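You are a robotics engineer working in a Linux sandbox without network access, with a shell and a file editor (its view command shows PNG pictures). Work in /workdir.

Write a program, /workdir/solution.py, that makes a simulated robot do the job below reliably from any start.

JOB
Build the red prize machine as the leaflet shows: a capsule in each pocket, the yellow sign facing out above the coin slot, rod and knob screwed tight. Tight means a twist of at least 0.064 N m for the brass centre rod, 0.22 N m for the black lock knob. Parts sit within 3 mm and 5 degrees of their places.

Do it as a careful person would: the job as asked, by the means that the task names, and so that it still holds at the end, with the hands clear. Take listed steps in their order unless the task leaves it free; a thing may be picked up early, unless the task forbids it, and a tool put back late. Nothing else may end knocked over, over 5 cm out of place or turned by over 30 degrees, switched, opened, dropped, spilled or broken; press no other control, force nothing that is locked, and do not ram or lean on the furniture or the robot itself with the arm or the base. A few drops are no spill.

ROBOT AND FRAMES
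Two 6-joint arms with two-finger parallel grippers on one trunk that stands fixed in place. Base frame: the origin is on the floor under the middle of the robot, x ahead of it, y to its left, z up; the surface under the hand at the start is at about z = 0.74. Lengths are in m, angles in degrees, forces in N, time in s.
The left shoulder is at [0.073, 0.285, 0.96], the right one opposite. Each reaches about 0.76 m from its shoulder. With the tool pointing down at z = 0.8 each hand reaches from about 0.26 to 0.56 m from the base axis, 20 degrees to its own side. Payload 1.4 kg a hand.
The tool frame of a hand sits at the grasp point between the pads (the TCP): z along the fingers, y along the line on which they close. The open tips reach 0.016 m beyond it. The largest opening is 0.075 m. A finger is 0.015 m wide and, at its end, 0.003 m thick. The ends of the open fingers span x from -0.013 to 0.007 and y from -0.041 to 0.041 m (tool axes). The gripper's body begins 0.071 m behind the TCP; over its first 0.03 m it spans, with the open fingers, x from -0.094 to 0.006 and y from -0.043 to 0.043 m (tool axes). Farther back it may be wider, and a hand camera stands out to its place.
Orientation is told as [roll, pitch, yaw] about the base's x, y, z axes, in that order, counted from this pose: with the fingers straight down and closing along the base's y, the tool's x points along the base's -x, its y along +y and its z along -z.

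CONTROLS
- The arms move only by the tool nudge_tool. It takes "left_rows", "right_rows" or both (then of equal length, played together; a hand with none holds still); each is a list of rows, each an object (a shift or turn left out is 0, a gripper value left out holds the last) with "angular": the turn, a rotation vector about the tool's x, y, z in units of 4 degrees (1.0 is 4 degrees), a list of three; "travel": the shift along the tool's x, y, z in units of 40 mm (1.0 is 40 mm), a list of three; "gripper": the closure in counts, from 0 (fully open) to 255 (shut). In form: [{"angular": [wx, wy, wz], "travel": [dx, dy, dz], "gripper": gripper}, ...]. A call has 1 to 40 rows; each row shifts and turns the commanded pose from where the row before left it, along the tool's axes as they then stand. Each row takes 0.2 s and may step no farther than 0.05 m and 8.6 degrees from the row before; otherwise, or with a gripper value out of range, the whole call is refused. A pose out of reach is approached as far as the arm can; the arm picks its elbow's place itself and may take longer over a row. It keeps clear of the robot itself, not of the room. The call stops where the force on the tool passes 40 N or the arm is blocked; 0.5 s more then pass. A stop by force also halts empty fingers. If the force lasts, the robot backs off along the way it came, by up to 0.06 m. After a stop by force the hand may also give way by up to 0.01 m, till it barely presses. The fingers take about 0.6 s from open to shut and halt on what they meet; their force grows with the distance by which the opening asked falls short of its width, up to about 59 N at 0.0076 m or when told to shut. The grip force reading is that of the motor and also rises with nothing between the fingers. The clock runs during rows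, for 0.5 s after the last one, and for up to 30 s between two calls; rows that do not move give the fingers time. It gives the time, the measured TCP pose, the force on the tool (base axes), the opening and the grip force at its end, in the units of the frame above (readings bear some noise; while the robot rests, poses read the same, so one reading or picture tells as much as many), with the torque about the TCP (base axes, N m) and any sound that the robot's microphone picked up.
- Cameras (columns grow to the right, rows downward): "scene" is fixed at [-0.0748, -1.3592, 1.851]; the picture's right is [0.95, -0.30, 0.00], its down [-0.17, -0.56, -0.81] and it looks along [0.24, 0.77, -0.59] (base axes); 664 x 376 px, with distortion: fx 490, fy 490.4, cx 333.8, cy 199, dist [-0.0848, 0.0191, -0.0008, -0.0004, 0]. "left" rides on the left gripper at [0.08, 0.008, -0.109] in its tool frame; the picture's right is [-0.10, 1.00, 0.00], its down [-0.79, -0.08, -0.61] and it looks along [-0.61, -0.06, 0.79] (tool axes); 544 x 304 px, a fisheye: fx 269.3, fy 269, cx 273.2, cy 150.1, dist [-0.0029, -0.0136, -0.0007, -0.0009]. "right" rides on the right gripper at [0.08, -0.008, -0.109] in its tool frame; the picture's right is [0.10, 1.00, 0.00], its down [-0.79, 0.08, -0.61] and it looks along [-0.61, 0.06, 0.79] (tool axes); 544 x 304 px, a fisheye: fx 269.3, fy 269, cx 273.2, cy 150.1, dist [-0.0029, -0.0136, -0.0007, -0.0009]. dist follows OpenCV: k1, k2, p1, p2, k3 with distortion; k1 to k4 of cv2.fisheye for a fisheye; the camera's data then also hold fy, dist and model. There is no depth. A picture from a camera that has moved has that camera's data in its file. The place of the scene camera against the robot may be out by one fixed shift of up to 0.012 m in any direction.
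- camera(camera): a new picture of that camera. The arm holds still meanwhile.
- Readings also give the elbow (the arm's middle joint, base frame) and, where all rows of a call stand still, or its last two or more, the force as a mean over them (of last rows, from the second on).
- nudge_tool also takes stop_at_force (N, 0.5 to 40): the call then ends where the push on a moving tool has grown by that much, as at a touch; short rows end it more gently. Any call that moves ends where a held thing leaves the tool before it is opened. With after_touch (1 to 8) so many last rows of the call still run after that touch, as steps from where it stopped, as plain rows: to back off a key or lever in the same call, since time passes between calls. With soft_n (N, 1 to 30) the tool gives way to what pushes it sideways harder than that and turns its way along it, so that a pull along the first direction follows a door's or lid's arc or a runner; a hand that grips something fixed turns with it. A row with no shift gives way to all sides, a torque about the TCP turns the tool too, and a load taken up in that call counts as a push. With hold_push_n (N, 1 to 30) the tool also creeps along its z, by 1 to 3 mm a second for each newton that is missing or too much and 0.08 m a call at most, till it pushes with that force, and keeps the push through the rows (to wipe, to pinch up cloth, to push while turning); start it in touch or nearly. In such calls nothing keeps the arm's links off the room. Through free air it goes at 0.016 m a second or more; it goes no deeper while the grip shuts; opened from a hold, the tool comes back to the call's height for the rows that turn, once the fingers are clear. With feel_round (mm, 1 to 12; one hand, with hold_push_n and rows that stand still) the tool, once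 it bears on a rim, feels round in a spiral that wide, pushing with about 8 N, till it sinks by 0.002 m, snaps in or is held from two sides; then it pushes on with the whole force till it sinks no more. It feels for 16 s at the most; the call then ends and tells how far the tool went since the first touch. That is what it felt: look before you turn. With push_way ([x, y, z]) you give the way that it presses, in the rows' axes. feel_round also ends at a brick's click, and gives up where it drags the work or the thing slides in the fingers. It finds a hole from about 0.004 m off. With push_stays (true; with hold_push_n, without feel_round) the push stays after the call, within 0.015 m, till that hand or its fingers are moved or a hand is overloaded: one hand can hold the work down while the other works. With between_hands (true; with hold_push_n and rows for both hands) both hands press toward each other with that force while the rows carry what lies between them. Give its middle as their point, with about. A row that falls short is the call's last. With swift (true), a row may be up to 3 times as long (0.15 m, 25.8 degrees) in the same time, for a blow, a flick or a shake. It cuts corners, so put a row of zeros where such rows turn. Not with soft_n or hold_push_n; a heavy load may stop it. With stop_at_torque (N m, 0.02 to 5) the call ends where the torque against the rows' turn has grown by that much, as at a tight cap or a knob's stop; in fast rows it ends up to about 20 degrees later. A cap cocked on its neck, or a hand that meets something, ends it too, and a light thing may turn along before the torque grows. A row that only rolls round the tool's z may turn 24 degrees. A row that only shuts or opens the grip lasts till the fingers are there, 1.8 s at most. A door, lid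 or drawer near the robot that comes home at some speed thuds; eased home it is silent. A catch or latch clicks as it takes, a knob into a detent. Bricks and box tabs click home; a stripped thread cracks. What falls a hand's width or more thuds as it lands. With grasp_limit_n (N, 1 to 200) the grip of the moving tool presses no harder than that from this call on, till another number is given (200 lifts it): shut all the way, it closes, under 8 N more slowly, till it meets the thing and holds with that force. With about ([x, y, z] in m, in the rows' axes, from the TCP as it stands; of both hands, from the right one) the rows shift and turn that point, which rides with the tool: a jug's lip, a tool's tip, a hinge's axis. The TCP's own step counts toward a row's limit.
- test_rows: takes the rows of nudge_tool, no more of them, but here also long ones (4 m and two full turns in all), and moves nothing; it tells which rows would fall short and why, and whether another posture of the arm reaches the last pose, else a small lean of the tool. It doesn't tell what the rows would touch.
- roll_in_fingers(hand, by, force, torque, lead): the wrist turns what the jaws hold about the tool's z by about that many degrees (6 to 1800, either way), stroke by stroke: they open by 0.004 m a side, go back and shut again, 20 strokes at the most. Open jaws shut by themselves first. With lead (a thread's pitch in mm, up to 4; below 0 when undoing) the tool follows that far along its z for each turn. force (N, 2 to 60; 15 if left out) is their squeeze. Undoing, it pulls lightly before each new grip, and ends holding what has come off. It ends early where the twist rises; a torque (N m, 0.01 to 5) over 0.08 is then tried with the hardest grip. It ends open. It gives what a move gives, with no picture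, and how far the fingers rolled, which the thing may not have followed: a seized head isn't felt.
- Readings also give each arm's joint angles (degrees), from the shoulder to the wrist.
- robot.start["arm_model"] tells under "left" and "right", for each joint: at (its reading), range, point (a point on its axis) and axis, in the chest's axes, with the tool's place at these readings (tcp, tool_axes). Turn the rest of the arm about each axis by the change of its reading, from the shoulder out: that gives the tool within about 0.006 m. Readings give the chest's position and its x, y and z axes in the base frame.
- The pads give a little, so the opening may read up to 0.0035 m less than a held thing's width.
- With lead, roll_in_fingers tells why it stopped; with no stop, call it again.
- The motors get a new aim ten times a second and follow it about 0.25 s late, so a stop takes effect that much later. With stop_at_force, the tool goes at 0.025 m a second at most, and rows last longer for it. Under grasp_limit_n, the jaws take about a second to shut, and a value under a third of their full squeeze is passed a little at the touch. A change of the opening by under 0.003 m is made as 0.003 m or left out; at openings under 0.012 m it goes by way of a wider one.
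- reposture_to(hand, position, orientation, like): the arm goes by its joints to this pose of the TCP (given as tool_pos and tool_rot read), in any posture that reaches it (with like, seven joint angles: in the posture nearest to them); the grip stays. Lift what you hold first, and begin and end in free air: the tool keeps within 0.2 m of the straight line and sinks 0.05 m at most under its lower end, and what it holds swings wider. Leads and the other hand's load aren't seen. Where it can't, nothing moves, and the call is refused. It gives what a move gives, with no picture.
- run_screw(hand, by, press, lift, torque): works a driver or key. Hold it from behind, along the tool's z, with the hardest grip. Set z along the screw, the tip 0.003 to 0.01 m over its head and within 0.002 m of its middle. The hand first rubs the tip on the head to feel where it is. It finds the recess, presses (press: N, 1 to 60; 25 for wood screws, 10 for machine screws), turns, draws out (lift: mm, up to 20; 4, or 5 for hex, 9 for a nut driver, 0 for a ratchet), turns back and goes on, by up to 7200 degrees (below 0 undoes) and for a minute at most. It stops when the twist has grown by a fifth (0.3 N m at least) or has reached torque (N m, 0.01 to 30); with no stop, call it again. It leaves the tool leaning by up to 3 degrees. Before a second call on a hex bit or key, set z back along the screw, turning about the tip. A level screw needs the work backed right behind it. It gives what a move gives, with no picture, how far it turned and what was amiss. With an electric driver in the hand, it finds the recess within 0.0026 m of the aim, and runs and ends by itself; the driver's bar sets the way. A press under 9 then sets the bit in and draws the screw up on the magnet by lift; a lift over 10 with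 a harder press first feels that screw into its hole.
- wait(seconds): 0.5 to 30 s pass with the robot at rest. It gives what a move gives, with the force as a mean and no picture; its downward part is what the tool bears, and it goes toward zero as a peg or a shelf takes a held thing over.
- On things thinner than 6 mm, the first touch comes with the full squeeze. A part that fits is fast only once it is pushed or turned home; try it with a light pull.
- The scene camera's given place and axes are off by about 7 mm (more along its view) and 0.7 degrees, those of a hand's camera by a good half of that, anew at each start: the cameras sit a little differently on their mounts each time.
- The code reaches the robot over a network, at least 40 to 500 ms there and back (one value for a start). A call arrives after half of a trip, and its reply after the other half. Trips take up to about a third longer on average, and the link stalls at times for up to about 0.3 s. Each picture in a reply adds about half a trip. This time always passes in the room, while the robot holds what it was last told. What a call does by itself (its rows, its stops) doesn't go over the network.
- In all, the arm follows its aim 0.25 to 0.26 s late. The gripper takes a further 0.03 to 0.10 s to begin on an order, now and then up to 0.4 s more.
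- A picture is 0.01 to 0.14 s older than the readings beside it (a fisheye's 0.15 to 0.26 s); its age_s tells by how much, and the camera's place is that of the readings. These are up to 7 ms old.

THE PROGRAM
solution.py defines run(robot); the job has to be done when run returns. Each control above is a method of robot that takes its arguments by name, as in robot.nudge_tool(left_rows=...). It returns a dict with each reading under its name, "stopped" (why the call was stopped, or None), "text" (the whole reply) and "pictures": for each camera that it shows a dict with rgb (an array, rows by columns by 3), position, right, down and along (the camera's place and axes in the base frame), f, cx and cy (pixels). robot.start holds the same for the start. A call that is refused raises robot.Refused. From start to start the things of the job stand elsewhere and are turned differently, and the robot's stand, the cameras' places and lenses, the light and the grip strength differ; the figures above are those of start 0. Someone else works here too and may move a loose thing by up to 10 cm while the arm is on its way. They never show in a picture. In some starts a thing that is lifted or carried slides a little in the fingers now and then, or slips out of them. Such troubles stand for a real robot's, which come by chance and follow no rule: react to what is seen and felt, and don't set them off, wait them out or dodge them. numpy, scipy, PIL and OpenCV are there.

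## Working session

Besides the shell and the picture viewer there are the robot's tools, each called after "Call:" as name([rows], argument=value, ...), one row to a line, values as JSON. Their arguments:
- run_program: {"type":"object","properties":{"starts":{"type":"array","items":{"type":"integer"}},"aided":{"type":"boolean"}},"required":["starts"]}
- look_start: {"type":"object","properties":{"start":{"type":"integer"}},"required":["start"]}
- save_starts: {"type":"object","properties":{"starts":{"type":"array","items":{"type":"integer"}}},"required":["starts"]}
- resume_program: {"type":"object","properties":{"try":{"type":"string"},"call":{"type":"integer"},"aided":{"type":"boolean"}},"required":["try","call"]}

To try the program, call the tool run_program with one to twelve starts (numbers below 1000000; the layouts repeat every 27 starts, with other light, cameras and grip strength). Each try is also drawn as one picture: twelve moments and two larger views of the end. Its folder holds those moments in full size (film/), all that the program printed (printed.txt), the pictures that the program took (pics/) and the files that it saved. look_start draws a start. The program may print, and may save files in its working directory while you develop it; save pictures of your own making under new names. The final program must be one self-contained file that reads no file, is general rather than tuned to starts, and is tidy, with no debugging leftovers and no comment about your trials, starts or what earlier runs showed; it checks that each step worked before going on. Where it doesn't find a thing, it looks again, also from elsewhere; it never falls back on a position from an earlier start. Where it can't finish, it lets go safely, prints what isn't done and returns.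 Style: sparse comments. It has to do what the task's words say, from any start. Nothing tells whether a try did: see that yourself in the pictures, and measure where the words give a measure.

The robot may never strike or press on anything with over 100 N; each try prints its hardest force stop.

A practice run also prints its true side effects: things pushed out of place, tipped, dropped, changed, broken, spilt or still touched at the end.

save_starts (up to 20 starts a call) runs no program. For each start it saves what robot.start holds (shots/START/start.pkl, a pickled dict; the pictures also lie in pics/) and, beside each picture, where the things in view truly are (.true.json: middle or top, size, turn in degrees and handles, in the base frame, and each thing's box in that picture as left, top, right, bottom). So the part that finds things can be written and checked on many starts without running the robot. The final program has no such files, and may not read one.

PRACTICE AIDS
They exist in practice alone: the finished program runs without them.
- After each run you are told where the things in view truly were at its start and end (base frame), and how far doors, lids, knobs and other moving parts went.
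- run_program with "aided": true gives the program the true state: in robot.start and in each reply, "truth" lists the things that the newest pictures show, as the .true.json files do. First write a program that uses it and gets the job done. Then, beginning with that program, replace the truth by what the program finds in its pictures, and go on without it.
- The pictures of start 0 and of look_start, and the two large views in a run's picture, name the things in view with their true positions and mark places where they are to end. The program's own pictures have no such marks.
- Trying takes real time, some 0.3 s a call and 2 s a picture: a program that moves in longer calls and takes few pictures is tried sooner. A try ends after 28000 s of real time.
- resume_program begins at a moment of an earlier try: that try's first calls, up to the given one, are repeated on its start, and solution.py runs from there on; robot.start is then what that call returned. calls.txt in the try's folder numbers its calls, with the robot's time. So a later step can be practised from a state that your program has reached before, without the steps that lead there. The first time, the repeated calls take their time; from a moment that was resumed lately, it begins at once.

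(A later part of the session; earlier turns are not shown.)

```bash
cd /workdir && cat src/h_work.py
```

```text
# ---------------------------------------------------------------- handling

def grips(heights, tilts, turns, sideways=(0,), by_tips=False):
    """Tool poses in a part's frame, with their costs; heights maps the fingertips' heights to costs."""
    poses, costs = [], []
    for (z, z_cost), tilt, turn, x in itertools.product(heights.items(), tilts, turns, sideways):
        tool = pitched(-tilt * DEG) @ DOWN
        tip = apply(tool, (0.007 * np.sign(tilt), 0, 0.016))
        poses.append(yawed(turn * DEG) @ shift(x - by_tips * max(tip[0], 0), 0, z - tip[2]) @ tool)
        costs.append(z_cost + (abs(tilt - 8) / 30) ** 2 + abs(x) * 30)
    return np.array(poses), np.array(costs)


class Kind:
    """How one kind of part is taken, carried and put in.

    width and gape are the fingers' openings on it and round it; draw lifts it out of its rack;
    entry is its height over its seat at the first touch, short the height at which it is let go,
    caught the height under which it finds the rest of its way by itself; span is the half length
    that has to line up; loose and seated tell how it may lie off."""

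    def __init__(self, holds, width, gape, force, draw, entry, loose, seated=None, short=0.0, caught=0.003, span=0.0):
        self.holds, self.costs = holds
        self.width, self.gape, self.force = width, gape, force
        self.draw, self.entry, self.short, self.caught, self.span = draw, entry, short, caught, span
        self.loose, self.seated = spread(*loose), spread(*seated or (1, 1, 0, 0, 0, 0))

    def held_at(self, opening):
        return -min(0.004, 0.6 * self.width) < opening - self.width < 0.0016


Source = namedtuple("Source", "holder seat grasp hold draw")
PITCH, THREAD = 0.00125, {ROD: 0.0075, KNOB: 0.008}
FLAT = (POST, PANE, SIGN)
PECKS = 0.001 * np.array([(0, 0), (0, 0), (0, 0), (0, 1), (0, -1), (1, 0), (-1, 0), (1, 1), (-1, -1), (1, -1), (-1, 1), (0, 0)])
ROUND, SQUARE, TILTS = range(0, 360, 15), range(0, 360, 90), range(-10, 71, 10)
KINDS = {
    WHEEL: Kind(grips({0.017: 0}, TILTS, ROUND), 0.0228, 0.045, 40, 0.03, 0.01, (4, 4, 0, 0, 0, 4), (0.5, 0.5, 0, 0, 0, 2),
                span=0.015),
    CAPSULE: Kind(grips({0.013: 0, 0.017: 4}, TILTS, ROUND), 0.026, 0.04, 14, 0.03, 0.014, (3, 3, 0, 0, 0, 0), short=0.005, caught=0.007),
    ROD: Kind(grips({0.065: 0, 0.085: 0.4}, TILTS, ROUND), 0.011, 0.028, 60, 0.045, 0.027, (3, 3, 0, 1, 1, 0), (0.4, 0.4, 0, 0.1, 0.1, 0),
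              caught=0.008),
    POST: Kind(grips({0.062: 0, 0.085: 0.4}, TILTS, SQUARE), 0.0132, 0.028, 50, 0.045, 0.024, (3, 3, 0, 1, 1, 2),
               (0.6, 0.6, 0, 0.2, 0.2, 1.5), caught=0.013, span=0.01),
    PANE: Kind(grips({0.07: 0, 0.08: 0.3}, range(-40, 71, 10), (0, 180), (0, -0.015)), 0.002, 0.018, 60, 0.035, 0.1,
               (3, 3, 0, 2, 0.3, 1.5), caught=0.009, span=0.053),
    LID: Kind(grips({0.0125: 0}, TILTS, ROUND), 0.0347, 0.055, 60, 0.03, 0.041, (4, 4, 0, 0, 0, 3), span=0.05),
    KNOB: Kind(grips({0.003: 0}, TILTS, ROUND), 0.029, 0.05, 35, 0.03, 0.005, (4, 4, 0, 0, 0, 0)),
}
KINDS[SIGN] = KINDS[PANE]
KINDS[BASE] = Kind(grips({DECK + 0.0015: 0}, TILTS, SQUARE, by_tips=True), 0.022, 0.042, 60, 0, 0, (4, 4, 0, 0, 0, 3))
KINDS[PANE_RACK] = Kind(grips({0.075: 0, 0.085: 1.5}, range(-40, 71, 10), (0, 180), (0.02, 0, -0.02, -0.04)), 0.002, 0.028, 60,
                        0, 0, (4, 4, 0, 0, 0, 3))
WALLS = [yawed(angle) @ shift(0, -CORNER, DECK) for angle in QUARTERS]


class Worker(Finder):
    """Takes parts and puts them in their seats."""

    def __init__(self, robot):
        super().__init__(robot)
        self.tried = []

    def play(self, arm, path, opening=None, **options):
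        through = super().play(arm, path, opening, **options)
        if arm.held and not KINDS[arm.held.shape].held_at(arm.opening):
            part, arm.held = arm.held, None
            part.seat = yawed(heading(part.pose), (*part.pos[:2], TABLE))
            self.fingers(arm, KINDS[part.shape].gape)
            raise Trouble(f"the {part.name} slipped out of the fingers")
        return through

    def confirm(self, view, part, doubt=1.0):
        """Fits a part that is not in the fingers. False if it is not there, None if too little of its place is in view."""
        before = {body: body.seat for body in self.room.bodies}
        seen = True
        if part.holder not in (None, self.base):
            fit = self.place([view], part.holder, 0.7 * doubt)
            self.note('holder', fit, part.holder)
            if fit.samples < 70:
                fit.undo()
            else:
                seen, doubt = fit.shows(part.holder, 0.36 if part.holder.shape is TRAY else 0.54), 0.5
        fit = self.refine([view], {part: own_axes(part, doubt * KINDS[part.shape].loose)})
        self.note('confirm', fit, part)
        if seen and fit.shows(part, 0.33 if part.shape is CAPSULE else 0.5):
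            return True
        for body, seat in before.items():
            body.seat = seat
        return None if seen and fit.samples < 30 else False

    def locate(self, arm, part):
        """Takes a close look at a part, and searches for it if it is not where it was."""
        for attempt in range(4):
            thing = part.holder or part
            top = part.skin[part.shape.skin[:, 2] > part.shape.height - 0.01]
            self.park(self.room.other(arm))
            view = self.look(arm, top, (0.16, 0.34 + 0.04 * attempt), (45, 80),
                             lambda q, cameras: -6 * np.linalg.norm(cameras[:, :3, 3] - part.middle, axis=1),
                             [part], 0.9 - 0.1 * attempt, [thing.skin] * (thing.shape is PANE_RACK), 5000)
            if view and self.confirm(view, part):
                return
            if thing is self.base:
                self.follow_base()
            elif thing.shape in PATTERNS and (attempt or thing is part):
                self.search([thing], [], [thing.pos[:2]] * 2)
        raise Trouble(f"the {part.name} is not to be seen")

    @staticmethod
    def racked(part):
        return part.holder is not None and part.holder.shape is PANE_RACK

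    def neighbours(self, part):
        """The panes beside this one in the rack, which a finger may tip out of its way."""
        return [pane for pane in self.riders(part.holder) if pane is not part and self.racked(pane)]

    def tipped(self, part):
        """The pose in which a part is gripped: a pane is tipped in its slot toward the robot."""
        if not self.racked(part):
            return part.pose
        upright = yawed(heading(part.pose), part.pos)
        return upright @ frame(about(0, 4 * DEG * upright[:2, 1] @ unit((part.pos - self.right.foot)[:2])))

    def astride(self, part, holds):
        """The tool's poses with the open fingers round the part."""
        tools = self.tipped(part) @ holds
        tools[..., 3] = (part.pose @ holds)[..., 3]
        return tools

    def handroom(self, arm, q, part):
        """The room round the hand at the part, with nothing else between the fingers."""
        kind = KINDS[part.shape]
        return np.min([self.room.clearance(arm, q, opening, [part], loaded=False, alone=True, yielding=self.neighbours(part))
                       for opening in (kind.gape, kind.width / 2)], axis=0)

    def staleness(self, thing, arm, q):
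        """A cost for postures like those in which the thing has been tried for."""
        return sum(2 * np.exp(-(self.room.effort(q, old) / 0.08) ** 2) for *key, old in self.tried if key == [thing, arm])

    def choose(self, part, seats):
        """The arm, hold and seat that suit best, or None."""
        kind, turn = KINDS[part.shape], 1.8 * (part.shape in THREAD)
        stages = ((-turn, kind.short), (-turn / 2, kind.entry / 2), (0, kind.entry + 0.012), (0, 0.7 * self.rise(part)))
        options = []
        for arm in self.arms:
            tools = self.astride(part, kind.holds)
            taking = np.array([arm.solve(shift(z=z) @ tools) for z in (0, self.draw(part), self.rise(part))])
            usable = arm.margin(taking).min(0)
            for i in np.flatnonzero(usable > 3):
                usable[i] *= self.handroom(arm, taking[0, i], part)[0] > 0.0015
            stale = self.staleness(part, arm, taking[0])
            for seat in seats:
                putting = np.array([arm.solve(self.base.pose @ seat @ yawed(a, UP * z) @ kind.holds) for a, z in stages])
                margin = np.minimum(usable, arm.margin(putting).min(0))
                cost = kind.costs + stale + 8 / np.maximum(margin, 1) + 0.3 * self.room.effort(taking[0], putting[0])
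                options += [(cost[i], arm, i, seat, np.vstack([taking[:, i], putting[:, i]])) for i in np.flatnonzero(margin > 3)]
        best = None
        for cost, arm, i, seat, q in sorted(options, key=lambda option: option[0])[:1000]:
            if best and cost > best[0]:
                break
            room = self.handroom(arm, q, part)
            cost += 0.004 / max(np.delete(room, [0, 3]).min(), 1e-4)
            if room.min() > 0.0015 and (best is None or cost < best[0]):
                best = cost, arm, kind.holds[i], seat
        return best and best[1:]

    @staticmethod
    def rise(part):
        """How far above its hold the hand comes in."""
        return part.shape.height - KINDS[part.shape].holds[:, 2, 3].min() + 0.025

    def draw(self, part):
        """How far the part is lifted to come free."""
        kind = KINDS[part.shape]
        return kind.entry + 0.01 if part.holder is self.base else kind.draw

    def go(self, arm, pose, opening=None):
        goal = arm.solve(pose)
        if arm.margin(goal) < 0:
            raise Trouble(f"the {arm.name} arm does not reach")
        if self.room.clearance(arm, goal)[0] < min(0.02, self.room.clearance(arm, goal, alone=True)[0]):
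            self.park(self.room.other(arm))
        for room in (0.02, 0.02, 0.012, 0.008):
            if self.travel(arm, goal, opening, room):
                return
            self.park(self.room.other(arm))
        raise Trouble(f"no way for the {arm.name} arm")

    def headroom(self, arm, pose, most):
        """How far, up to most, the arm's reach lets the tool rise from pose."""
        heights = np.linspace(0, most, 16)
        within = arm.margin(arm.solve(np.array([shift(z=z) @ pose for z in heights[1:]]))) > 0.5
        return heights[np.cumprod(within).sum()]

    def grip(self, arm, part, hold, gape):
        """Comes down on a part and shuts the fingers on it."""
        kind = KINDS[part.shape]
        above = shift(z=self.rise(part)) @ self.astride(part, hold)
        self.go(arm, above, gape)
        self.settle(arm, above, within=0.0015)
        if self.confirm(self.view(arm), part, 0.4) is False:
            raise Trouble(f"the {part.name} is not under the hand")
        low = shift(z=0.002) @ self.astride(part, hold)
        self.slide(arm, shift(z=self.headroom(arm, low, self.rise(part))) @ low, low, 0.008)
        if not np.allclose(part.pose, self.tipped(part)):
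            part.pose = self.tipped(part)
            self.slide(arm, low, part.pose @ hold, 0.003)
        self.settle(arm, part.pose @ hold, within=0.0012)
        if np.linalg.norm((arm.tool() - part.pose @ hold)[:3, 3]) < 0.005:
            self.fingers(arm, 0, kind.force)
        if not kind.held_at(arm.opening):
            self.withdraw(arm, part, gape)
            raise Trouble(f"the fingers missed the {part.name}")

    def unclasp(self, arm, gape):
        self.play(arm, [arm.joints] * 2)
        self.fingers(arm, gape)
        if arm.adrift and arm.margin(arm.joints) > 1:
            self.settle(arm, arm.tool(), within=0.002)

    def withdraw(self, arm, part, gape):
        self.unclasp(arm, gape)
        rise = self.headroom(arm, arm.tool(), self.rise(part))
        if rise:
            self.slide(arm, arm.tool(), shift(z=rise) @ arm.tool(), 0.008)

    def nearer(self, part):
        return self.left if part.pos[1] > 0 else self.right

    def take(self, part, seats):
        """Grips the part with a hold that suits one of the seats. Returns the arm and that seat."""
        choice = self.choose(part, seats)
        self.locate(choice[0] if choice else self.nearer(part), part)
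        choice = self.choose(part, seats)
        if not choice:
            raise Trouble(f"no hold on the {part.name} brings it to its place")
        arm, hold, seat = choice
        self.note('fetch %s %s tilt %.0f' % (part.name, arm.name, lean(hold @ DOWN) / DEG))
        self.tried.append((part, arm, arm.solve(self.astride(part, hold))))
        self.grip(arm, part, hold, KINDS[part.shape].gape)
        arm.grasp = inverse(arm.tool()) @ part.pose
        arm.grasp[1, 3] -= (arm.grasp @ np.r_[hold[:3, 3], 1])[1]
        arm.held, arm.source = part, Source(part.holder, part.seat, arm.grasp.copy(), hold, self.draw(part))
        part.holder, part.seat = None, part.pose
        return arm, seat

    def lift(self, arm):
        """Draws the gripped part out of its place."""
        part, source = arm.held, arm.source
        start = (source.holder.pose @ source.seat if source.holder else source.seat) @ source.hold
        self.slide(arm, start, shift(z=max(source.draw, self.headroom(arm, start, source.draw + 0.02))) @ start, 0.006)
        if arm.tool()[2, 3] - start[2, 3] < 0.5 * source.draw:
            self.slide(arm, arm.tool(), start, 0.004)
            self.release(arm, source.holder, source.seat)
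            raise Trouble(f"the {part.name} does not come free")

    def watch(self, arm, seat, used):
        """The other hand looks at the held part over its seat, along the line on which the fingers close,
        from a place not yet used."""
        watcher, across, skin = self.room.other(arm), arm.tool()[:3, 1], arm.held.shape.skin
        foot = apply(self.base.pose @ seat, skin[skin[:, 2] < 0.001] + UP * (KINDS[arm.held.shape].entry + 0.007))

        def crosswise(q, cameras):
            eyes = cameras[:, :3, 3]
            rays = eyes - foot.mean(0)
            stale = sum(np.exp(-((eyes - view.eye) ** 2).sum(1) / 0.07 ** 2) for view in used)
            return 3 * np.minimum(np.abs(unit(rays) @ across), 0.75) - 6 * np.linalg.norm(rays, axis=1) - stale

        if watcher.opening < 0.07:
            self.fingers(watcher, 0.075)
        for share in (0.7, 0.4):
            view = self.look(watcher, foot, (0.16, 0.36), (18, 60), crosswise, share=share, also=[arm.held.skin, self.deck()], count=8000)
            if view:
                return used.append(view)

    @staticmethod
    def square_up(arm):
        """The pads centre the held part, and lay a flat one along themselves."""
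        across = unit(arm.grasp[1, :3] * [1, 1, 0])
        across = across.round() if arm.held.shape in FLAT else across
        arm.grasp = frame(rotation(np.cross(arm.grasp[:3, :3] @ across, [0, 1, 0]))) @ arm.grasp
        arm.grasp[1, 3] = 0
        arm.held.pose = arm.tool() @ arm.grasp

    @staticmethod
    def leeway(arm, doubt):
        """One-sigma twists by which the held part may lie off: in the fingers, and with the hand."""
        part, tool = arm.held, arm.tool()
        axes = np.array([np.cross(tool[:3, 1], part.pose[:3, 2]), tool[:3, 1], part.pose[:3, 2]]).T
        sigmas = spread(1.5 * doubt, 0.5, 1.5 * doubt, 0.35, 2 * doubt, 0.35 if part.shape in FLAT else 1.2 * doubt)
        shifts, turns = (axes @ half for half in np.split(sigmas, 2))
        return np.vstack([shifts - skew(part.middle - tool[:3, 3]) @ turns, turns])

    def find_slip(self, arm, views, most):
        """Finds how far, up to most, the held part has slid down in the fingers."""
        part, scored = arm.held, []
        self.note('SNAP', (arm, views))
        self.square_up(arm)
        overlap = part.shape.height + 0.016 - inverse(arm.grasp)[2, 3]
        for slip in np.arange(0, max(0.001, min(most, 0.45 * overlap)), 0.005):
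            part.pose = shift(z=-slip) @ arm.tool() @ arm.grasp
            fit = self.refine(views, {part: self.leeway(arm, 1.3)}, [self.base])
            scored.append((fit.score(part) - 4 * (slip > 0), inverse(arm.tool()) @ part.pose))
            fit.undo()
        self.note('slip ' + ' '.join('%.0f(%.0f)' % (s, 1e3 * (arm.tool() @ (arm.grasp - g))[2, 3]) for s, g in scored))
        arm.grasp = max(scored, key=lambda entry: entry[0])[1]

    def measure(self, arm, views, doubt, anchors):
        """Finds how the held part, and the seated parts that are to take it, lie against the machine."""
        part = arm.held
        self.square_up(arm)
        free = {body: own_axes(body, doubt * KINDS[body.shape].seated) for body in anchors}
        fit = self.refine(views, {**free, part: self.leeway(arm, doubt)}, [self.base])
        arm.grasp = inverse(arm.tool()) @ part.pose
        return fit

    def aimed(self, arm, seat, height):
        """The tool's pose with the held part that high over its seat."""
        return self.base.pose @ shift(z=height) @ seat @ inverse(arm.grasp)

    def offset(self, part, seat):
        """The twist from the seat to the part, in the seat's axes."""
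        return twist_between(np.eye(4), inverse(self.base.pose @ seat) @ part.pose)

    def trued(self, seat, anchors):
        """The seat, moved to where the parts that form it stand."""
        if not anchors:
            return seat
        if anchors[0].shape is WHEEL:
            wheel = anchors[0].seat
            return yawed(wrap(heading(wheel), math.pi / 2), (*wheel[:2, 3], 0)) @ seat
        tops = np.array([apply(body.seat, (0, 0, body.shape.height))[:2] for body in anchors])
        turn = 0.0
        if len(anchors) > 1:
            found, meant = (p - p.mean(0) for p in (tops @ [1, 1j], np.sign(tops) @ [1, 1j]))
            turn = np.angle(found @ meant.conj())
        return yawed(heading(seat) + turn, (*tops.mean(0), seat[2, 3]))

    def hover(self, arm, seat, anchors, aside):
        """Brings the held part just over its seat, watched by both cameras.

        Returns the true seat, or None if the base is no longer there."""
        part = arm.held
        kind = KINDS[part.shape]
        for turn in range(4):
            views = [self.view(arm), self.view(self.room.other(arm))]
            if not self.track(views):
                self.note('lost base')
                return None
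            over = self.offset(part, seat)[2] - kind.entry
            if not turn:
                self.find_slip(arm, views, over + 0.004)
            fit = self.measure(arm, views, 0.4 if turn else 1.0, anchors)
            if max(fit.support(part, view)[0] for view in views) < (0.45 if part.shape is CAPSULE else 0.6):
                fit.undo()
                arm.grasp = inverse(arm.tool()) @ part.pose
                fit = self.measure(arm, views, 2.5, anchors)
            true = self.trued(seat, anchors) @ aside
            off = self.offset(part, true)
            self.note("hover", fit, part, off)
            if turn and (turn == 3 or np.linalg.norm(off * [1, 1, 0, 0.02, 0.02, kind.span]) < 0.0007):
                return true
            if off[2] > kind.entry + 0.012:
                self.slide(arm, arm.tool(), self.aimed(arm, true, kind.entry + 0.007), 0.006)
            self.settle(arm, self.aimed(arm, true, kind.entry + 0.004), part.pos)

    def lower(self, arm, seat, end):
        """Lets the held part down till it is that high over its seat or comes to bear. Returns its height."""
        kind = KINDS[arm.held.shape]
        aim = height = self.offset(arm.held, seat)[2]
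        while height > end + 0.001 and height - aim < 0.009:
            step = 0.009 if height > kind.entry - 0.008 else 0.016
            start, aim = aim, max(min(aim, height) - step, min(end - 0.003, aim - 0.004))
            self.slide(arm, self.aimed(arm, seat, start), self.aimed(arm, seat, aim), step / 6, shake=0.8)
            height = self.offset(arm.held, seat)[2]
            self.note("low %.1f" % (aim * 1e3), None, None, self.offset(arm.held, seat))
        return height

    def back_off(self, arm, seat, height):
        self.play(arm, [arm.joints] * 2)
        self.slide(arm, arm.tool(), self.aimed(arm, seat, height), 0.005)

    def insert(self, arm, seat, anchors=()):
        """Puts the held part in. Where it lands on a rim, lifts it, looks again and tries next to it."""
        part, used, true = arm.held, [], None
        kind = KINDS[part.shape]
        for attempt, (x, y) in enumerate(PECKS):
            height = kind.entry + 0.008 + 0.8 * self.headroom(arm, self.aimed(arm, seat, kind.entry + 0.008), 0.025)
            if true is None:
                self.go(arm, self.aimed(arm, seat, height))
            if true is None or attempt % 2 == 0:
                self.watch(arm, seat, used)
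            true = self.hover(arm, seat, anchors, shift(x, y))
            if true is None:
                self.follow_base()
                continue
            down = self.lower(arm, true, kind.short) < kind.caught
            off = twist_between(self.base.pose @ true, part.pose, part.middle)
            if down and np.linalg.norm(off * [1, 1, 0, 0, 0, kind.span]) < 0.004:
                return true @ shift(-x, -y)
            self.back_off(arm, true, height)
        raise Trouble(f"the {part.name} does not go in")

    def release(self, arm, holder=None, seat=None):
        part, arm.held = arm.held, None
        part.holder, part.seat = holder, part.pose if seat is None else seat
        self.withdraw(arm, part, KINDS[part.shape].gape)

    def sweep(self, arm, grip, start, end, rise=(0, 0), **options):
        """Swings the tool round the machine's axis. Returns the angle reached, and whether that is the end."""
        count = 2 + int(abs(end - start) / (8 * DEG))
        poses = [self.base.pose @ yawed(a, UP * z) @ grip for a, z in np.linspace((start, rise[0]), (end, rise[1]), count)]
        through = self.play(arm, arm.solve(np.array(poses)), **options)
        return end + wrap(heading(arm.tool() @ inverse(poses[-1]))), through

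    def stroke(self, arm, part, grip):
        """The widest free span of angles round the machine's axis."""
        angles = np.arange(-36, 37) * 5 * DEG
        q = arm.solve(np.array([self.base.pose @ yawed(a) @ grip for a in angles]))
        free = arm.margin(q) > 5
        free[free] = self.handroom(arm, q[free], part) > 0.002
        low = high = 36
        while low > 0 and free[low - 1] and low > 4:
            low -= 1
        while high < 72 and free[high + 1] and high - low < 34:
            high += 1
        return angles[high], angles[low]

    def screw(self, arm, seat, torque):
        """Turns the held part clockwise, stroke by stroke, till it is down and resists with that torque."""
        part = arm.held
        kind, turns = KINDS[part.shape], THREAD[part.shape] / PITCH
        slip = (inverse(arm.grasp) - arm.source.hold)[2, 3]
        grip = inverse(self.base.pose) @ shift(z=-self.offset(part, seat)[2] - slip) @ arm.tool()
        high, low = self.stroke(arm, part, grip)
        angle = self.sweep(arm, grip, 0, low, (-0.005, -0.005), stop_at_torque=torque)[0] if slip < 0.003 else 0.0
        turned, stops, sunk = -angle / (2 * math.pi), 0, 0.0
        arm.held, part.holder, part.seat = None, self.base, shift(z=-THREAD[part.shape]) @ seat
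        while stops < (2 if turned > turns - 1 else 5) and turned < 2 * turns + 1 and high - low > 0.5:
            sunk = -PITCH * min(turned, turns)
            self.unclasp(arm, kind.gape)
            self.sweep(arm, grip, angle, high, (sunk, sunk))
            self.settle(arm, self.base.pose @ yawed(high, UP * sunk) @ grip, within=0.0015)
            self.fingers(arm, 0, kind.force)
            angle = high
            if not kind.held_at(arm.opening):
                break
            angle, through = self.sweep(arm, grip, high, low, (sunk, sunk - 0.001), stop_at_torque=torque)
            turned += (high - angle) / (2 * math.pi)
            stops = 0 if through else stops + kind.held_at(arm.opening)
            self.note("stroke", None, None, np.array([turned * .36, arm.opening, 0, angle, 0, 0]))
        self.unclasp(arm, kind.gape)
        self.sweep(arm, grip, angle, 0.0, (sunk, sunk))
        self.withdraw(arm, part, kind.gape)
        if stops < 2:
            raise Trouble(f"the {part.name} does not come tight")
```

```bash
cd /workdir && cat src/i_move.py src/j_job.py
```

```text
# ---------------------------------------------------------------- bringing things into reach

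FRICTION, RELIEF, FRICTION_ARM = {BASE: 9.5, PANE_RACK: 2.5}, {BASE: 12.0, PANE_RACK: 0.0}, 0.075
LOW_BALLS = np.array([(84, 0, -118, 24), (-8, -28, -86, 19), (-8, 28, -86, 19), (-44, 0, -166, 48)]) / 1000


class Mover(Worker):
    """Slides the base, and if need be the pane rack or a far part, to where the arms can work on them."""

    def slideways(self, thing, step, steps, turn, turns):
        """Poses to which the thing can be slid, the cost of getting there, and a function that gives the way."""
        size = (2 * steps + 1, 2 * steps + 1, 2 * turns + 1)
        cells = np.indices(size).reshape(3, -1).T - [steps, steps, turns]
        poses = np.tile(np.eye(4), (len(cells), 1, 1))
        poses[:, :3, :3] = about(2, heading(thing.pose) + cells[:, 2] * turn)
        poses[:, :3, 3] = thing.pos + cells * [step, step, 0]
        feet = thing.shape.foot @ np.swapaxes(poses[:, :3, :3], 1, 2) + poses[:, None, :3, 3]
        others = [body for body in self.room.standing() if body is not thing and body.holder is None]
        fixed, loose = (self.room.elbowroom([body.skin for body in others if (body.shape in PORTABLE) == portable], feet).min(1)
                        for portable in (False, True))
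        start = len(cells) // 2
        toll = 1 + 4 * np.exp(-fixed / 0.01) + 2 * np.exp(-loose / 0.01) + 4 * (loose < 0.008)
        toll[fixed < min(0.008, fixed[start] - 0.001)] = np.inf
        index, links = np.arange(len(cells)).reshape(size), []
        for move in list(itertools.product((-1, 0, 1), repeat=3))[14:]:
            a, b = (index[tuple(slice(max(0, sign * d), n + min(0, sign * d)) for d, n in zip(move, size))].ravel() for sign in (-1, 1))
            cost = np.linalg.norm(np.array(move) * [step, step, 0.1 * turn]) * (toll[a] + toll[b]) / 2
            links.append(np.c_[cost, a, b][np.isfinite(cost)])
        cost, a, b = np.vstack(links).T
        graph = coo_matrix((cost, (a.astype(int), b.astype(int))), (len(cells),) * 2)
        effort, before = dijkstra(graph, directed=False, indices=start, return_predecessors=True)
        reached = np.flatnonzero(np.isfinite(effort))

        def way(i):
            chain = [reached[i]]
            while chain[-1] != start:
                chain.append(before[chain[-1]])
            return poses[chain[::-1]]

        return poses[reached], 2 * effort[reached] + 2 * np.exp(-fixed[reached] / 0.02), way

    def strains(self, poses, heights, avoid=False):
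        """For each pose of a pane and each hold, a cost that grows as the right arm nears its limits or the machine."""
        tools = poses[:, None] @ KINDS[PANE].holds
        margin = np.min([self.right.margin(self.right.solve(shift(z=z) @ tools)) for z in heights], axis=0)
        cost = 8 / np.maximum(margin, 3) + 2 * np.maximum(6 - margin, 0)
        if avoid:
            balls = carried(tools, LOW_BALLS) - np.r_[self.base.pos, 0]
            gap = np.maximum(np.hypot(balls[..., 0], balls[..., 1]) - 0.09, balls[..., 2] - 0.195) - balls[..., 3]
            cost += 250 * np.maximum(0.015 - gap.min(-1), 0)
        return cost

    def rack_way(self, pane, front=None, toll=2.5):
        """A way for the pane rack that brings this pane into reach; toll is the cost of moving it at all.
        The sign pane, its handle, goes last and is taken with the rack back near home."""
        rack, kind, sign = pane.holder, KINDS[PANE], self.every(SIGN)[0]
        poses, cost, way = self.slideways(rack, 0.01, 17 if pane is sign else 12, 5 * DEG, 15 if pane is sign else 10)
        moved = np.linalg.norm((poses - rack.pose)[:, :3] * [0.07, 0.07, 0, 1], axis=(1, 2))
        away = self.astray(poses)
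        astray = away > np.where(moved < 1e-6, 0.9, 0.8)
        cost += toll * (moved > 1e-6) if toll else 100 * (moved < 0.012)
        if pane is sign:
            cost += astray * (200 + 20 * away)
        else:
            cost += astray * (5 + 0.5 * away + 4 * np.maximum(away - 2.8, 0))
            cost += 2 * (kind.costs + self.strains(poses @ pane.slot, (0, 0.055), True)).min(1)
        some = np.flatnonzero(~astray)
        holding = kind.costs + (0 if front is None else self.strains(front[None], (0, kind.entry + 0.012))[0])
        cost[some] += (holding + self.strains(poses[some] @ sign.slot, (0, 0.055), True)).min(1)
        return way(np.argmin(cost))

    def astray(self, poses):
        """How far the pane rack at these poses is from home, as a share of what is allowed."""
        turned = wrap(np.arctan2(poses[..., 1, 0], poses[..., 0, 0]) - heading(self.home))
        return np.maximum(np.linalg.norm(poses[..., :3, 3] - self.home[:3, 3], axis=-1) / 0.05, np.abs(turned) / (31.5 * DEG))

    def base_way(self, tries):
        """A way for the base to a place where both arms work well and all four panes can go in.
        With every try, more has to be gained by it."""
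        kind, start, sign = KINDS[PANE], self.base.pose, self.every(SIGN)[0]
        poses, cost, way = self.slideways(self.base, 0.015, 18, 10 * DEG, 18)
        left, right = (np.linalg.norm((poses[:, :3, 3] - arm.foot)[:, :2], axis=1) for arm in self.arms)
        cost += ((right - 0.4) / 0.07) ** 2 + (np.maximum(left - 0.5, 0) / 0.08) ** 2
        cost += (0.8 + 0.6 * tries) * (np.abs(poses - start).max((1, 2)) > 1e-6)
        best = np.argsort(cost)[:2500]
        putting = [kind.costs + self.strains(poses[best] @ wall, (0, kind.entry + 0.012)) for wall in WALLS]
        cost = cost[best] + sum(costs.min(1) for costs in putting[1:])
        self.base.pose = place = poses[best[np.argmin(cost + putting[0].min(1))]]
        stand = self.rack_way(self.every(PANE)[-1])[-1]
        if self.astray(stand) > 0.8:
            stand = self.rack_way(sign)[-1]
        taking = self.strains(stand[None] @ sign.slot, (0, 0.055), True)
        self.base.pose = start
        cost += (putting[0] + taking).min(1) + 15 * np.linalg.norm(poses[best, :3, 3] - place[:3, 3], axis=1)
        return way(best[np.argmin(cost)])

    def handhold(self, thing, handle, way, gape, twist=0.0):
        """The arm and the hold on the handle that go farthest along the way, and how many of its poses they reach."""
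        kind = KINDS[thing.shape]
        pads = carried(kind.holds, finger_points(0))[..., :3]
        holds = np.array([nudged(hold, np.r_[0, 0, 0, 0, 0, twist], pad[pad[:, 2] < handle.shape.height].mean(0))
                          for hold, pad in zip(kind.holds, pads)])
        tools = (way @ inverse(thing.pose) @ self.tipped(handle))[:, None] @ holds
        tools[0] = self.astride(handle, holds)
        options, yielding = [], self.neighbours(handle) * (gape < kind.gape)
        for arm in self.arms:
            q, above = arm.solve(tools), arm.solve(shift(z=self.rise(handle)) @ tools)
            margin = np.minimum.accumulate(np.minimum(arm.margin(q), arm.margin(above)))
            for i in np.flatnonzero(margin[0] > 4):
                if self.room.clearance(arm, [q[0, i], above[0, i]], gape, alone=True, yielding=yielding).min() > 0.001:
                    free = margin[:, i] > 4
                    free[free] = self.room.clearance(arm, q[free, i], gape, [thing] + self.riders(thing), alone=True) > 0.004
                    count = int(np.cumprod(free).sum())
                    if count >= min(2, len(way)):
                        cost = kind.costs[i] + 8 / margin[count - 1, i] + self.staleness(thing, arm, q[0, i])
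                        options.append((cost - 6 * count / len(way), arm, holds[i], count))
        return min(options, key=lambda option: option[0])[1:] if options else None

    def tow(self, arm, thing, grasp, way):
        """Pulls the gripped thing along the way, as hard as it takes to keep it sliding.
        The hand bears some of the base's weight, or it would tip, and grips anew before it creeps off."""
        kind, metric = KINDS[thing.shape], np.array([1, 1, 0, 0, 0, FRICTION_ARM])
        pull, stalls, gripped = 0.5, 0, 0
        for tug in range(20 + 6 * len(way)):
            before = thing.pose
            gaps = [np.linalg.norm(twist_between(before, pose) * metric) for pose in way]
            ahead = next((i for i in range(np.argmin(gaps) + 1, len(way)) if gaps[i] > 0.012), -1)
            if gaps[ahead] < 0.004 or stalls > 3:
                return
            if thing is self.base and tug > gripped + 9 and 0.0045 < (arm.tool() - before @ grasp)[2, 3] < 0.009:
                self.follow(arm, [arm.aim, arm.joints], 0.012)
                self.unclasp(arm, kind.width + 0.01)
                self.settle(arm, before @ grasp, within=0.0015)
                self.fingers(arm, 0, kind.force)
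                pull, gripped = 0.85 * pull, tug
                self.note('regrip')
            if not kind.held_at(arm.opening):
                return
            course = twist_between(before, way[ahead]) / gaps[ahead]
            goal = nudged(before, course * min(gaps[ahead], 0.006)) @ grasp
            q, load = arm.solve(goal), pull * FRICTION[thing.shape] * course * metric ** 2
            if arm.margin(q) < 0:
                return
            strain = arm.strain(q, np.r_[before[:2, 3], goal[2, 3]], load[:3] + UP * RELIEF[thing.shape], load[3:])
            if not self.follow(arm, [arm.aim, q + strain], 0.012, 0):
                return
            tool = arm.tool()
            turn = yawed(np.angle(complex(*tool[:2, 1]) / complex(*grasp[:2, 1])))
            thing.pose = shift(*(tool - turn @ grasp)[:2, 3], TABLE) @ turn
            gained = twist_between(before, thing.pose) * metric ** 2 @ course
            pull = float(np.clip(pull + np.clip(25 * (0.006 - gained), -0.15, 0.12), 0, 1.7))
            stalls = stalls + 1 if gained < 0.001 and pull > 1.69 else 0
            self.note('tug %.2f %.1f %d' % (pull, gained * 1e3, ahead), None, None, twist_between(tool, thing.pose @ grasp))

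    def drag(self, thing, handle, way):
        """Grips the handle and slides the thing along the way, as far as one grip goes."""
        wide, narrow = KINDS[thing.shape].gape, KINDS[handle.shape].gape
        turning = math.copysign(DEG, wrap(heading(way[-1]) - heading(way[0])))
        twists = (10, 20, 30, -10, -20, -30, 40, -40) * (thing is not handle)
        for gape, twist in [(wide, 0), (narrow, 0)] + [(wide, twist) for twist in twists]:
            found = self.handhold(thing, handle, way[:1] if twist else way, gape, twist * turning)
            if found:
                break
        else:
            raise Trouble(f"no hold by which to slide the {thing.name}")
        arm, hold, count = found
        self.note('drag %s %s tilt %.0f: %d of %d' % (thing.name, arm.name, lean(hold @ DOWN) / DEG, count, len(way)))
        self.tried.append((thing, arm, arm.solve(self.astride(handle, hold))))
        self.grip(arm, handle, hold, gape)
        self.tried.pop()
        if count > 1:
            self.tow(arm, thing, inverse(thing.pose) @ handle.pose @ hold, way[:count])
        elif thing is not handle:
            twist = wrap(np.angle(complex(*arm.tool()[:2, 1]) / complex(*thing.pose[:2, 1])), math.pi)
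            thing.pose = nudged(thing.pose, np.r_[0, 0, 0, 0, 0, twist], arm.tool()[:3, 3])
        self.withdraw(arm, handle, gape)

    @staticmethod
    def hook(arm, part, tilt, inward=0.0):
        """The tool's pose with the back of the shut fingers on the part's far edge, that much nearer to the arm."""
        bearing = math.atan2(*(part.pos - arm.foot)[1::-1])
        edge = yawed(bearing, part.pos) @ shift(KINDS[part.shape].width / 2 - inward, 0, part.shape.height)
        sideways = yawed(-arm.side * math.pi / 2) @ shift(0.002, -0.0055 * arm.side, -0.009)
        return edge @ pitched(3 * inward - tilt * DEG) @ DOWN @ sideways

    def rake(self, arm, part):
        """Draws a part that lies too far out for any hold toward the arm."""
        self.locate(arm, part)
        tilt = next((t for t in range(44, 68, 2) if arm.margin(arm.solve(self.hook(arm, part, t))) > 3), 68)
        above = shift(z=0.025) @ self.hook(arm, part, tilt)
        entry = above @ shift(z=-max(0.04, part.pos[0] - self.room.wall + 0.04))
        self.go(arm, entry, 0)
        self.slide(arm, entry, above)
        self.settle(arm, above, within=0.0015)
        self.confirm(self.view(arm), part, 0.6)
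        inward = np.r_[np.zeros(8), np.linspace(0, 0.07, 24)]
        tools = np.array([self.hook(arm, part, tilt, by) for by in inward])
        q, out = arm.solve(tools), unit((part.pos - arm.foot) * [1, 1, 0])
        raked = np.c_[part.middle - np.outer(inward, out), np.full(len(q), part.shape.size)]
        gaps = self.room.gaps(np.concatenate([rough_balls(arm, q, 0), raked[:, None]], 1), self.room.standing([part]))
        count = int(np.cumprod((gaps > 0) & (arm.margin(q) > 0)).sum())
        self.note('rake tilt %d count %d' % (tilt, count))
        if count > 10:
            loads = (1.5 + part.shape.weight) * (UP + np.outer(inward > 0, out))
            path = [joints + arm.strain(joints, tool[:3, 3], -load) for joints, tool, load in zip(q, tools, loads)]
            self.play(arm, np.vstack([np.linspace(arm.aim, path[0], 9)[1:], path[8:count]]))
            part.pose = shift(*-inward[count - 1] * out) @ part.pose
            entry = shift(z=0.06) @ tools[count - 1] @ shift(z=-0.06)
            self.follow(arm, [arm.aim, arm.solve(shift(z=0.035) @ tools[count - 1])], 0.01)
        self.slide(arm, arm.tool(), entry)

    def set_aside(self, part, outlines):
        """Puts a part down on a free spot, clear of these outlines."""
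        spots = table_grid(0.02).reshape(-1, 3)
        outlines = outlines + [body.skin for body in self.room.standing() if body is not part]
        room = self.room.elbowroom(outlines, spots) - np.linalg.norm(part.shape.foot, axis=1).max()
        cost = np.linalg.norm(spots - part.pos, axis=1) + 2 * np.maximum(spots[:, 0] - 0.5, 0) - 4 * np.minimum(room, 0.05)
        spots = spots[room > 0.012][np.argsort(cost[room > 0.012])]
        for some in np.array_split(spots, 1 + len(spots) // 6)[:8]:
            seats = [inverse(self.base.pose) @ yawed(heading(part.pose) + a, spot) for spot in some for a in (-0.7, 0, 0.7)]
            if self.choose(part, seats):
                arm, seat = self.take(part, seats)
                self.lift(arm)
                self.go(arm, self.aimed(arm, seat, 0.025))
                self.lower(arm, seat, 0.0)
                return self.release(arm, None, self.base.pose @ seat)
        raise Trouble(f"no room to put the {part.name} aside")

    def haul(self, thing, handle, plan):
        """Slides a thing till plan finds nothing more to gain. True if it was moved."""
        moved = False
        self.locate(self.right, handle)
        for tries in range(12):
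            way = plan(tries)
            if len(way) == 1:
                break
            swept = [apply(pose, thing.shape.skin) for pose in way]
            blocking = [body for body in self.every(*PORTABLE) if body.holder is None and self.room.elbowroom(
                swept, apply(body.pose, body.shape.foot), False).min() < 0.008]
            try:
                if blocking:
                    self.set_aside(blocking[0], swept)
                else:
                    moved = True
                    self.drag(thing, handle, way)
            except Trouble as trouble:
                self.note('trouble %s' % trouble)
                self.let_go()
            self.follow_base() if thing is self.base else self.locate(self.right, handle)
        return moved

    def let_go(self):
        """Puts what the hands hold back where it came from."""
        for arm in self.arms:
            if arm.held:
                holder, seat, grasp, _, draw = arm.source
                place = inverse(self.base.pose) @ (holder.pose @ seat if holder else seat)
                for (x, y), arm.grasp in itertools.product(1.5 * PECKS[2:-1], (grasp, arm.grasp)):
                    self.go(arm, self.aimed(arm, place @ shift(x, y), draw))
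                    self.settle(arm, self.aimed(arm, place @ shift(x, y), draw), arm.held.pos)
                    if self.lower(arm, place @ shift(x, y), 0.0) < 0.006:
                        break
                    self.back_off(arm, place, draw)
                else:
                    self.lower(arm, place, 0.0)
                self.release(arm, holder, seat)


# ---------------------------------------------------------------- the job

ANY_WAY = np.arange(12) * math.pi / 6


class Builder(Mover):
    """Follows the leaflet."""

    def mounted(self, *shapes):
        return [body for body in self.every(*shapes) if body.holder is self.base]

    def waiting(self, *shapes):
        return [body for body in self.every(*shapes) if body.holder is not self.base]

    def anchors(self, part, seat):
        """The mounted parts that form this seat."""
        if part.shape in (PANE, SIGN):
            return [post for post in self.mounted(POST) if np.linalg.norm((post.seat - seat)[:2, 3]) < 0.07]
        return self.mounted({CAPSULE: WHEEL, LID: ROD, KNOB: ROD}.get(part.shape))

    def mount(self, part, seats, torque=None):
        """Puts the part in one of the seats, screws it tight if a torque is given, and checks it."""
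        for attempt in itertools.count():
            try:
                self.let_go()
                threaded = torque and part.holder is self.base
                if self.racked(part):
                    self.bring(part, seats)
                elif part.holder is None and part.shape in PORTABLE:
                    self.draw_in(part, seats)
                arm, seat = self.take(part, [shift(z=THREAD[part.shape]) @ part.seat] if threaded else seats)
                if not threaded:
                    self.lift(arm)
                    seat = self.insert(arm, seat, self.anchors(part, seat))
                if torque:
                    self.park(self.room.other(arm))
                    self.screw(arm, seat, torque)
                else:
                    self.release(arm, self.base, seat)
                return self.inspect(arm, part)
            except Trouble as trouble:
                self.note('trouble %s' % trouble)
                if attempt == 4:
                    raise

    def bring(self, pane, seats):
        """Slides the rack, where that is needed, till a hold on the pane suits one of the seats."""
        sign = self.every(SIGN)[0]
        if pane is sign or len(self.riders(pane.holder)) == 4 or not self.choose(pane, seats):
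            self.haul(pane.holder, sign, lambda tries: self.rack_way(
                pane, self.base.pose @ WALLS[0], (2.5 + 0.5 * tries) * bool(self.choose(pane, seats))))

    def draw_in(self, part, seats):
        """Rakes a far part in till a hold on it suits one of the seats."""
        arm = self.nearer(part)
        for _ in range(3):
            if np.linalg.norm((part.pos - arm.foot)[:2]) > 0.57 and not self.choose(part, seats):
                self.rake(arm, part)

    def inspect(self, arm, part):
        """Checks in pictures that the part sits in its seat, and not next to it."""
        seat, views = part.seat, [self.view(arm), self.view(self.room.other(arm))]
        for share in (0.5, 0.47, 0.44, 0.4):
            if not self.track(views):
                self.follow_base()
            fits, misses = [], []
            for doubt in (1, 4):
                fits.append(self.refine(views, {part: own_axes(part, spread(doubt, doubt, 1.5 * doubt, 0.5, 0.5, 1))}, [self.base]))
                self.note('inspect' if doubt == 1 else 'wide', fits[-1], part, self.offset(part, seat))
                misses.append(np.linalg.norm(self.offset(part, seat)[:3]))
                fits[-1].undo()
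            astray = misses[0] > 0.0033 or misses[1] > 0.0055 and fits[1].score(part) > fits[0].score(part) + 20
            if fits[0].shows(part, share, above=0.09 if part.shape in (PANE, SIGN) else -1.0) and not astray:
                return
            top = part.skin[part.shape.skin[:, 2] > part.shape.height - 0.01]
            views = [self.look(hand, top, (0.16, 0.3), (25, 60), lambda q, cameras: self.room.rng.uniform(0, 0.6, len(q)),
                               [part], 0.6, [self.deck()]) or self.view(hand) for hand in self.arms]
        raise Trouble(f"the {part.name} is not in its place")

    def vacant(self, seats, *shapes):
        taken = [body.seat[:2, 3] for body in self.mounted(*shapes)]
        return [seat for seat in seats if all(np.linalg.norm(seat[:2, 3] - place) > 0.015 for place in taken)]

    def farthest(self, seats):
        """Those of the seats that lie farthest from the robot."""
        away = [np.linalg.norm((self.base.pose @ seat)[:2, 3] - self.right.foot[:2]) for seat in seats]
        return [seat for seat, distance in zip(seats, away) if distance > max(away) - 0.001]

    def prepare(self):
        self.survey()
        self.home = self.every(PANE_RACK)[0].pose
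        start = self.base.pos
        if self.haul(self.base, self.base, self.base_way):
            self.calibrate(5 if np.linalg.norm(self.base.pos - start) > 0.06 else 3)

    def wheel(self):
        self.mount(self.every(WHEEL)[0], [yawed(a, UP * DECK) for a in QUARTERS])

    def capsules(self):
        seats = [yawed(a) @ yawed(b, (POCKET, 0, DECK)) for a in QUARTERS for b in ANY_WAY]
        for capsule in self.waiting(CAPSULE):
            self.mount(capsule, self.vacant(seats, CAPSULE))

    def rod(self):
        self.mount(self.every(ROD)[0], [yawed(a, UP * (DECK + 0.0095)) for a in ANY_WAY], 0.1)

    def posts(self):
        seats = [yawed(a, (x, y, DECK - 0.024)) for x, y in CORNERS for a in QUARTERS]
        for post in self.waiting(POST)[::-1]:
            self.mount(post, self.farthest(self.vacant(seats, POST)))

    def panes(self):
        seats = [wall @ yawed(a) for wall in WALLS[1:] for a in (0, math.pi)]
        for pane in self.waiting(PANE)[::-1]:
            self.mount(pane, self.vacant(seats, PANE))
        self.mount(self.every(SIGN)[0], WALLS[:1])

    def lid(self):
        self.mount(self.every(LID)[0], [yawed(a, UP * (DECK + 0.094)) for a in QUARTERS])

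    def knob(self):
        self.mount(self.every(KNOB)[0], [yawed(a, UP * (DECK + 0.13)) for a in ANY_WAY], 0.3)

    def clear_away(self):
        """Empties both hands and takes them clear of the work."""
        for _ in range(3):
            with suppress(Trouble):
                self.let_go()
        for arm in self.arms:
            if not arm.held:
                self.unclasp(arm, min(arm.opening + 0.012, 0.075))
            self.park(arm)


def run(robot):
    builder = Builder(robot)
    steps = [builder.wheel, builder.capsules, builder.rod, builder.posts, builder.panes, builder.lid, builder.knob]
    try:
        builder.prepare()
        while steps:
            steps[0]()
            del steps[0]
        print("The prize machine is built.")
    except (Trouble, robot.Refused) as trouble:
        print(f"Stopped: {trouble}. Not done: {', '.join(step.__name__ for step in steps)}.")
    finally:
        builder.clear_away()
```

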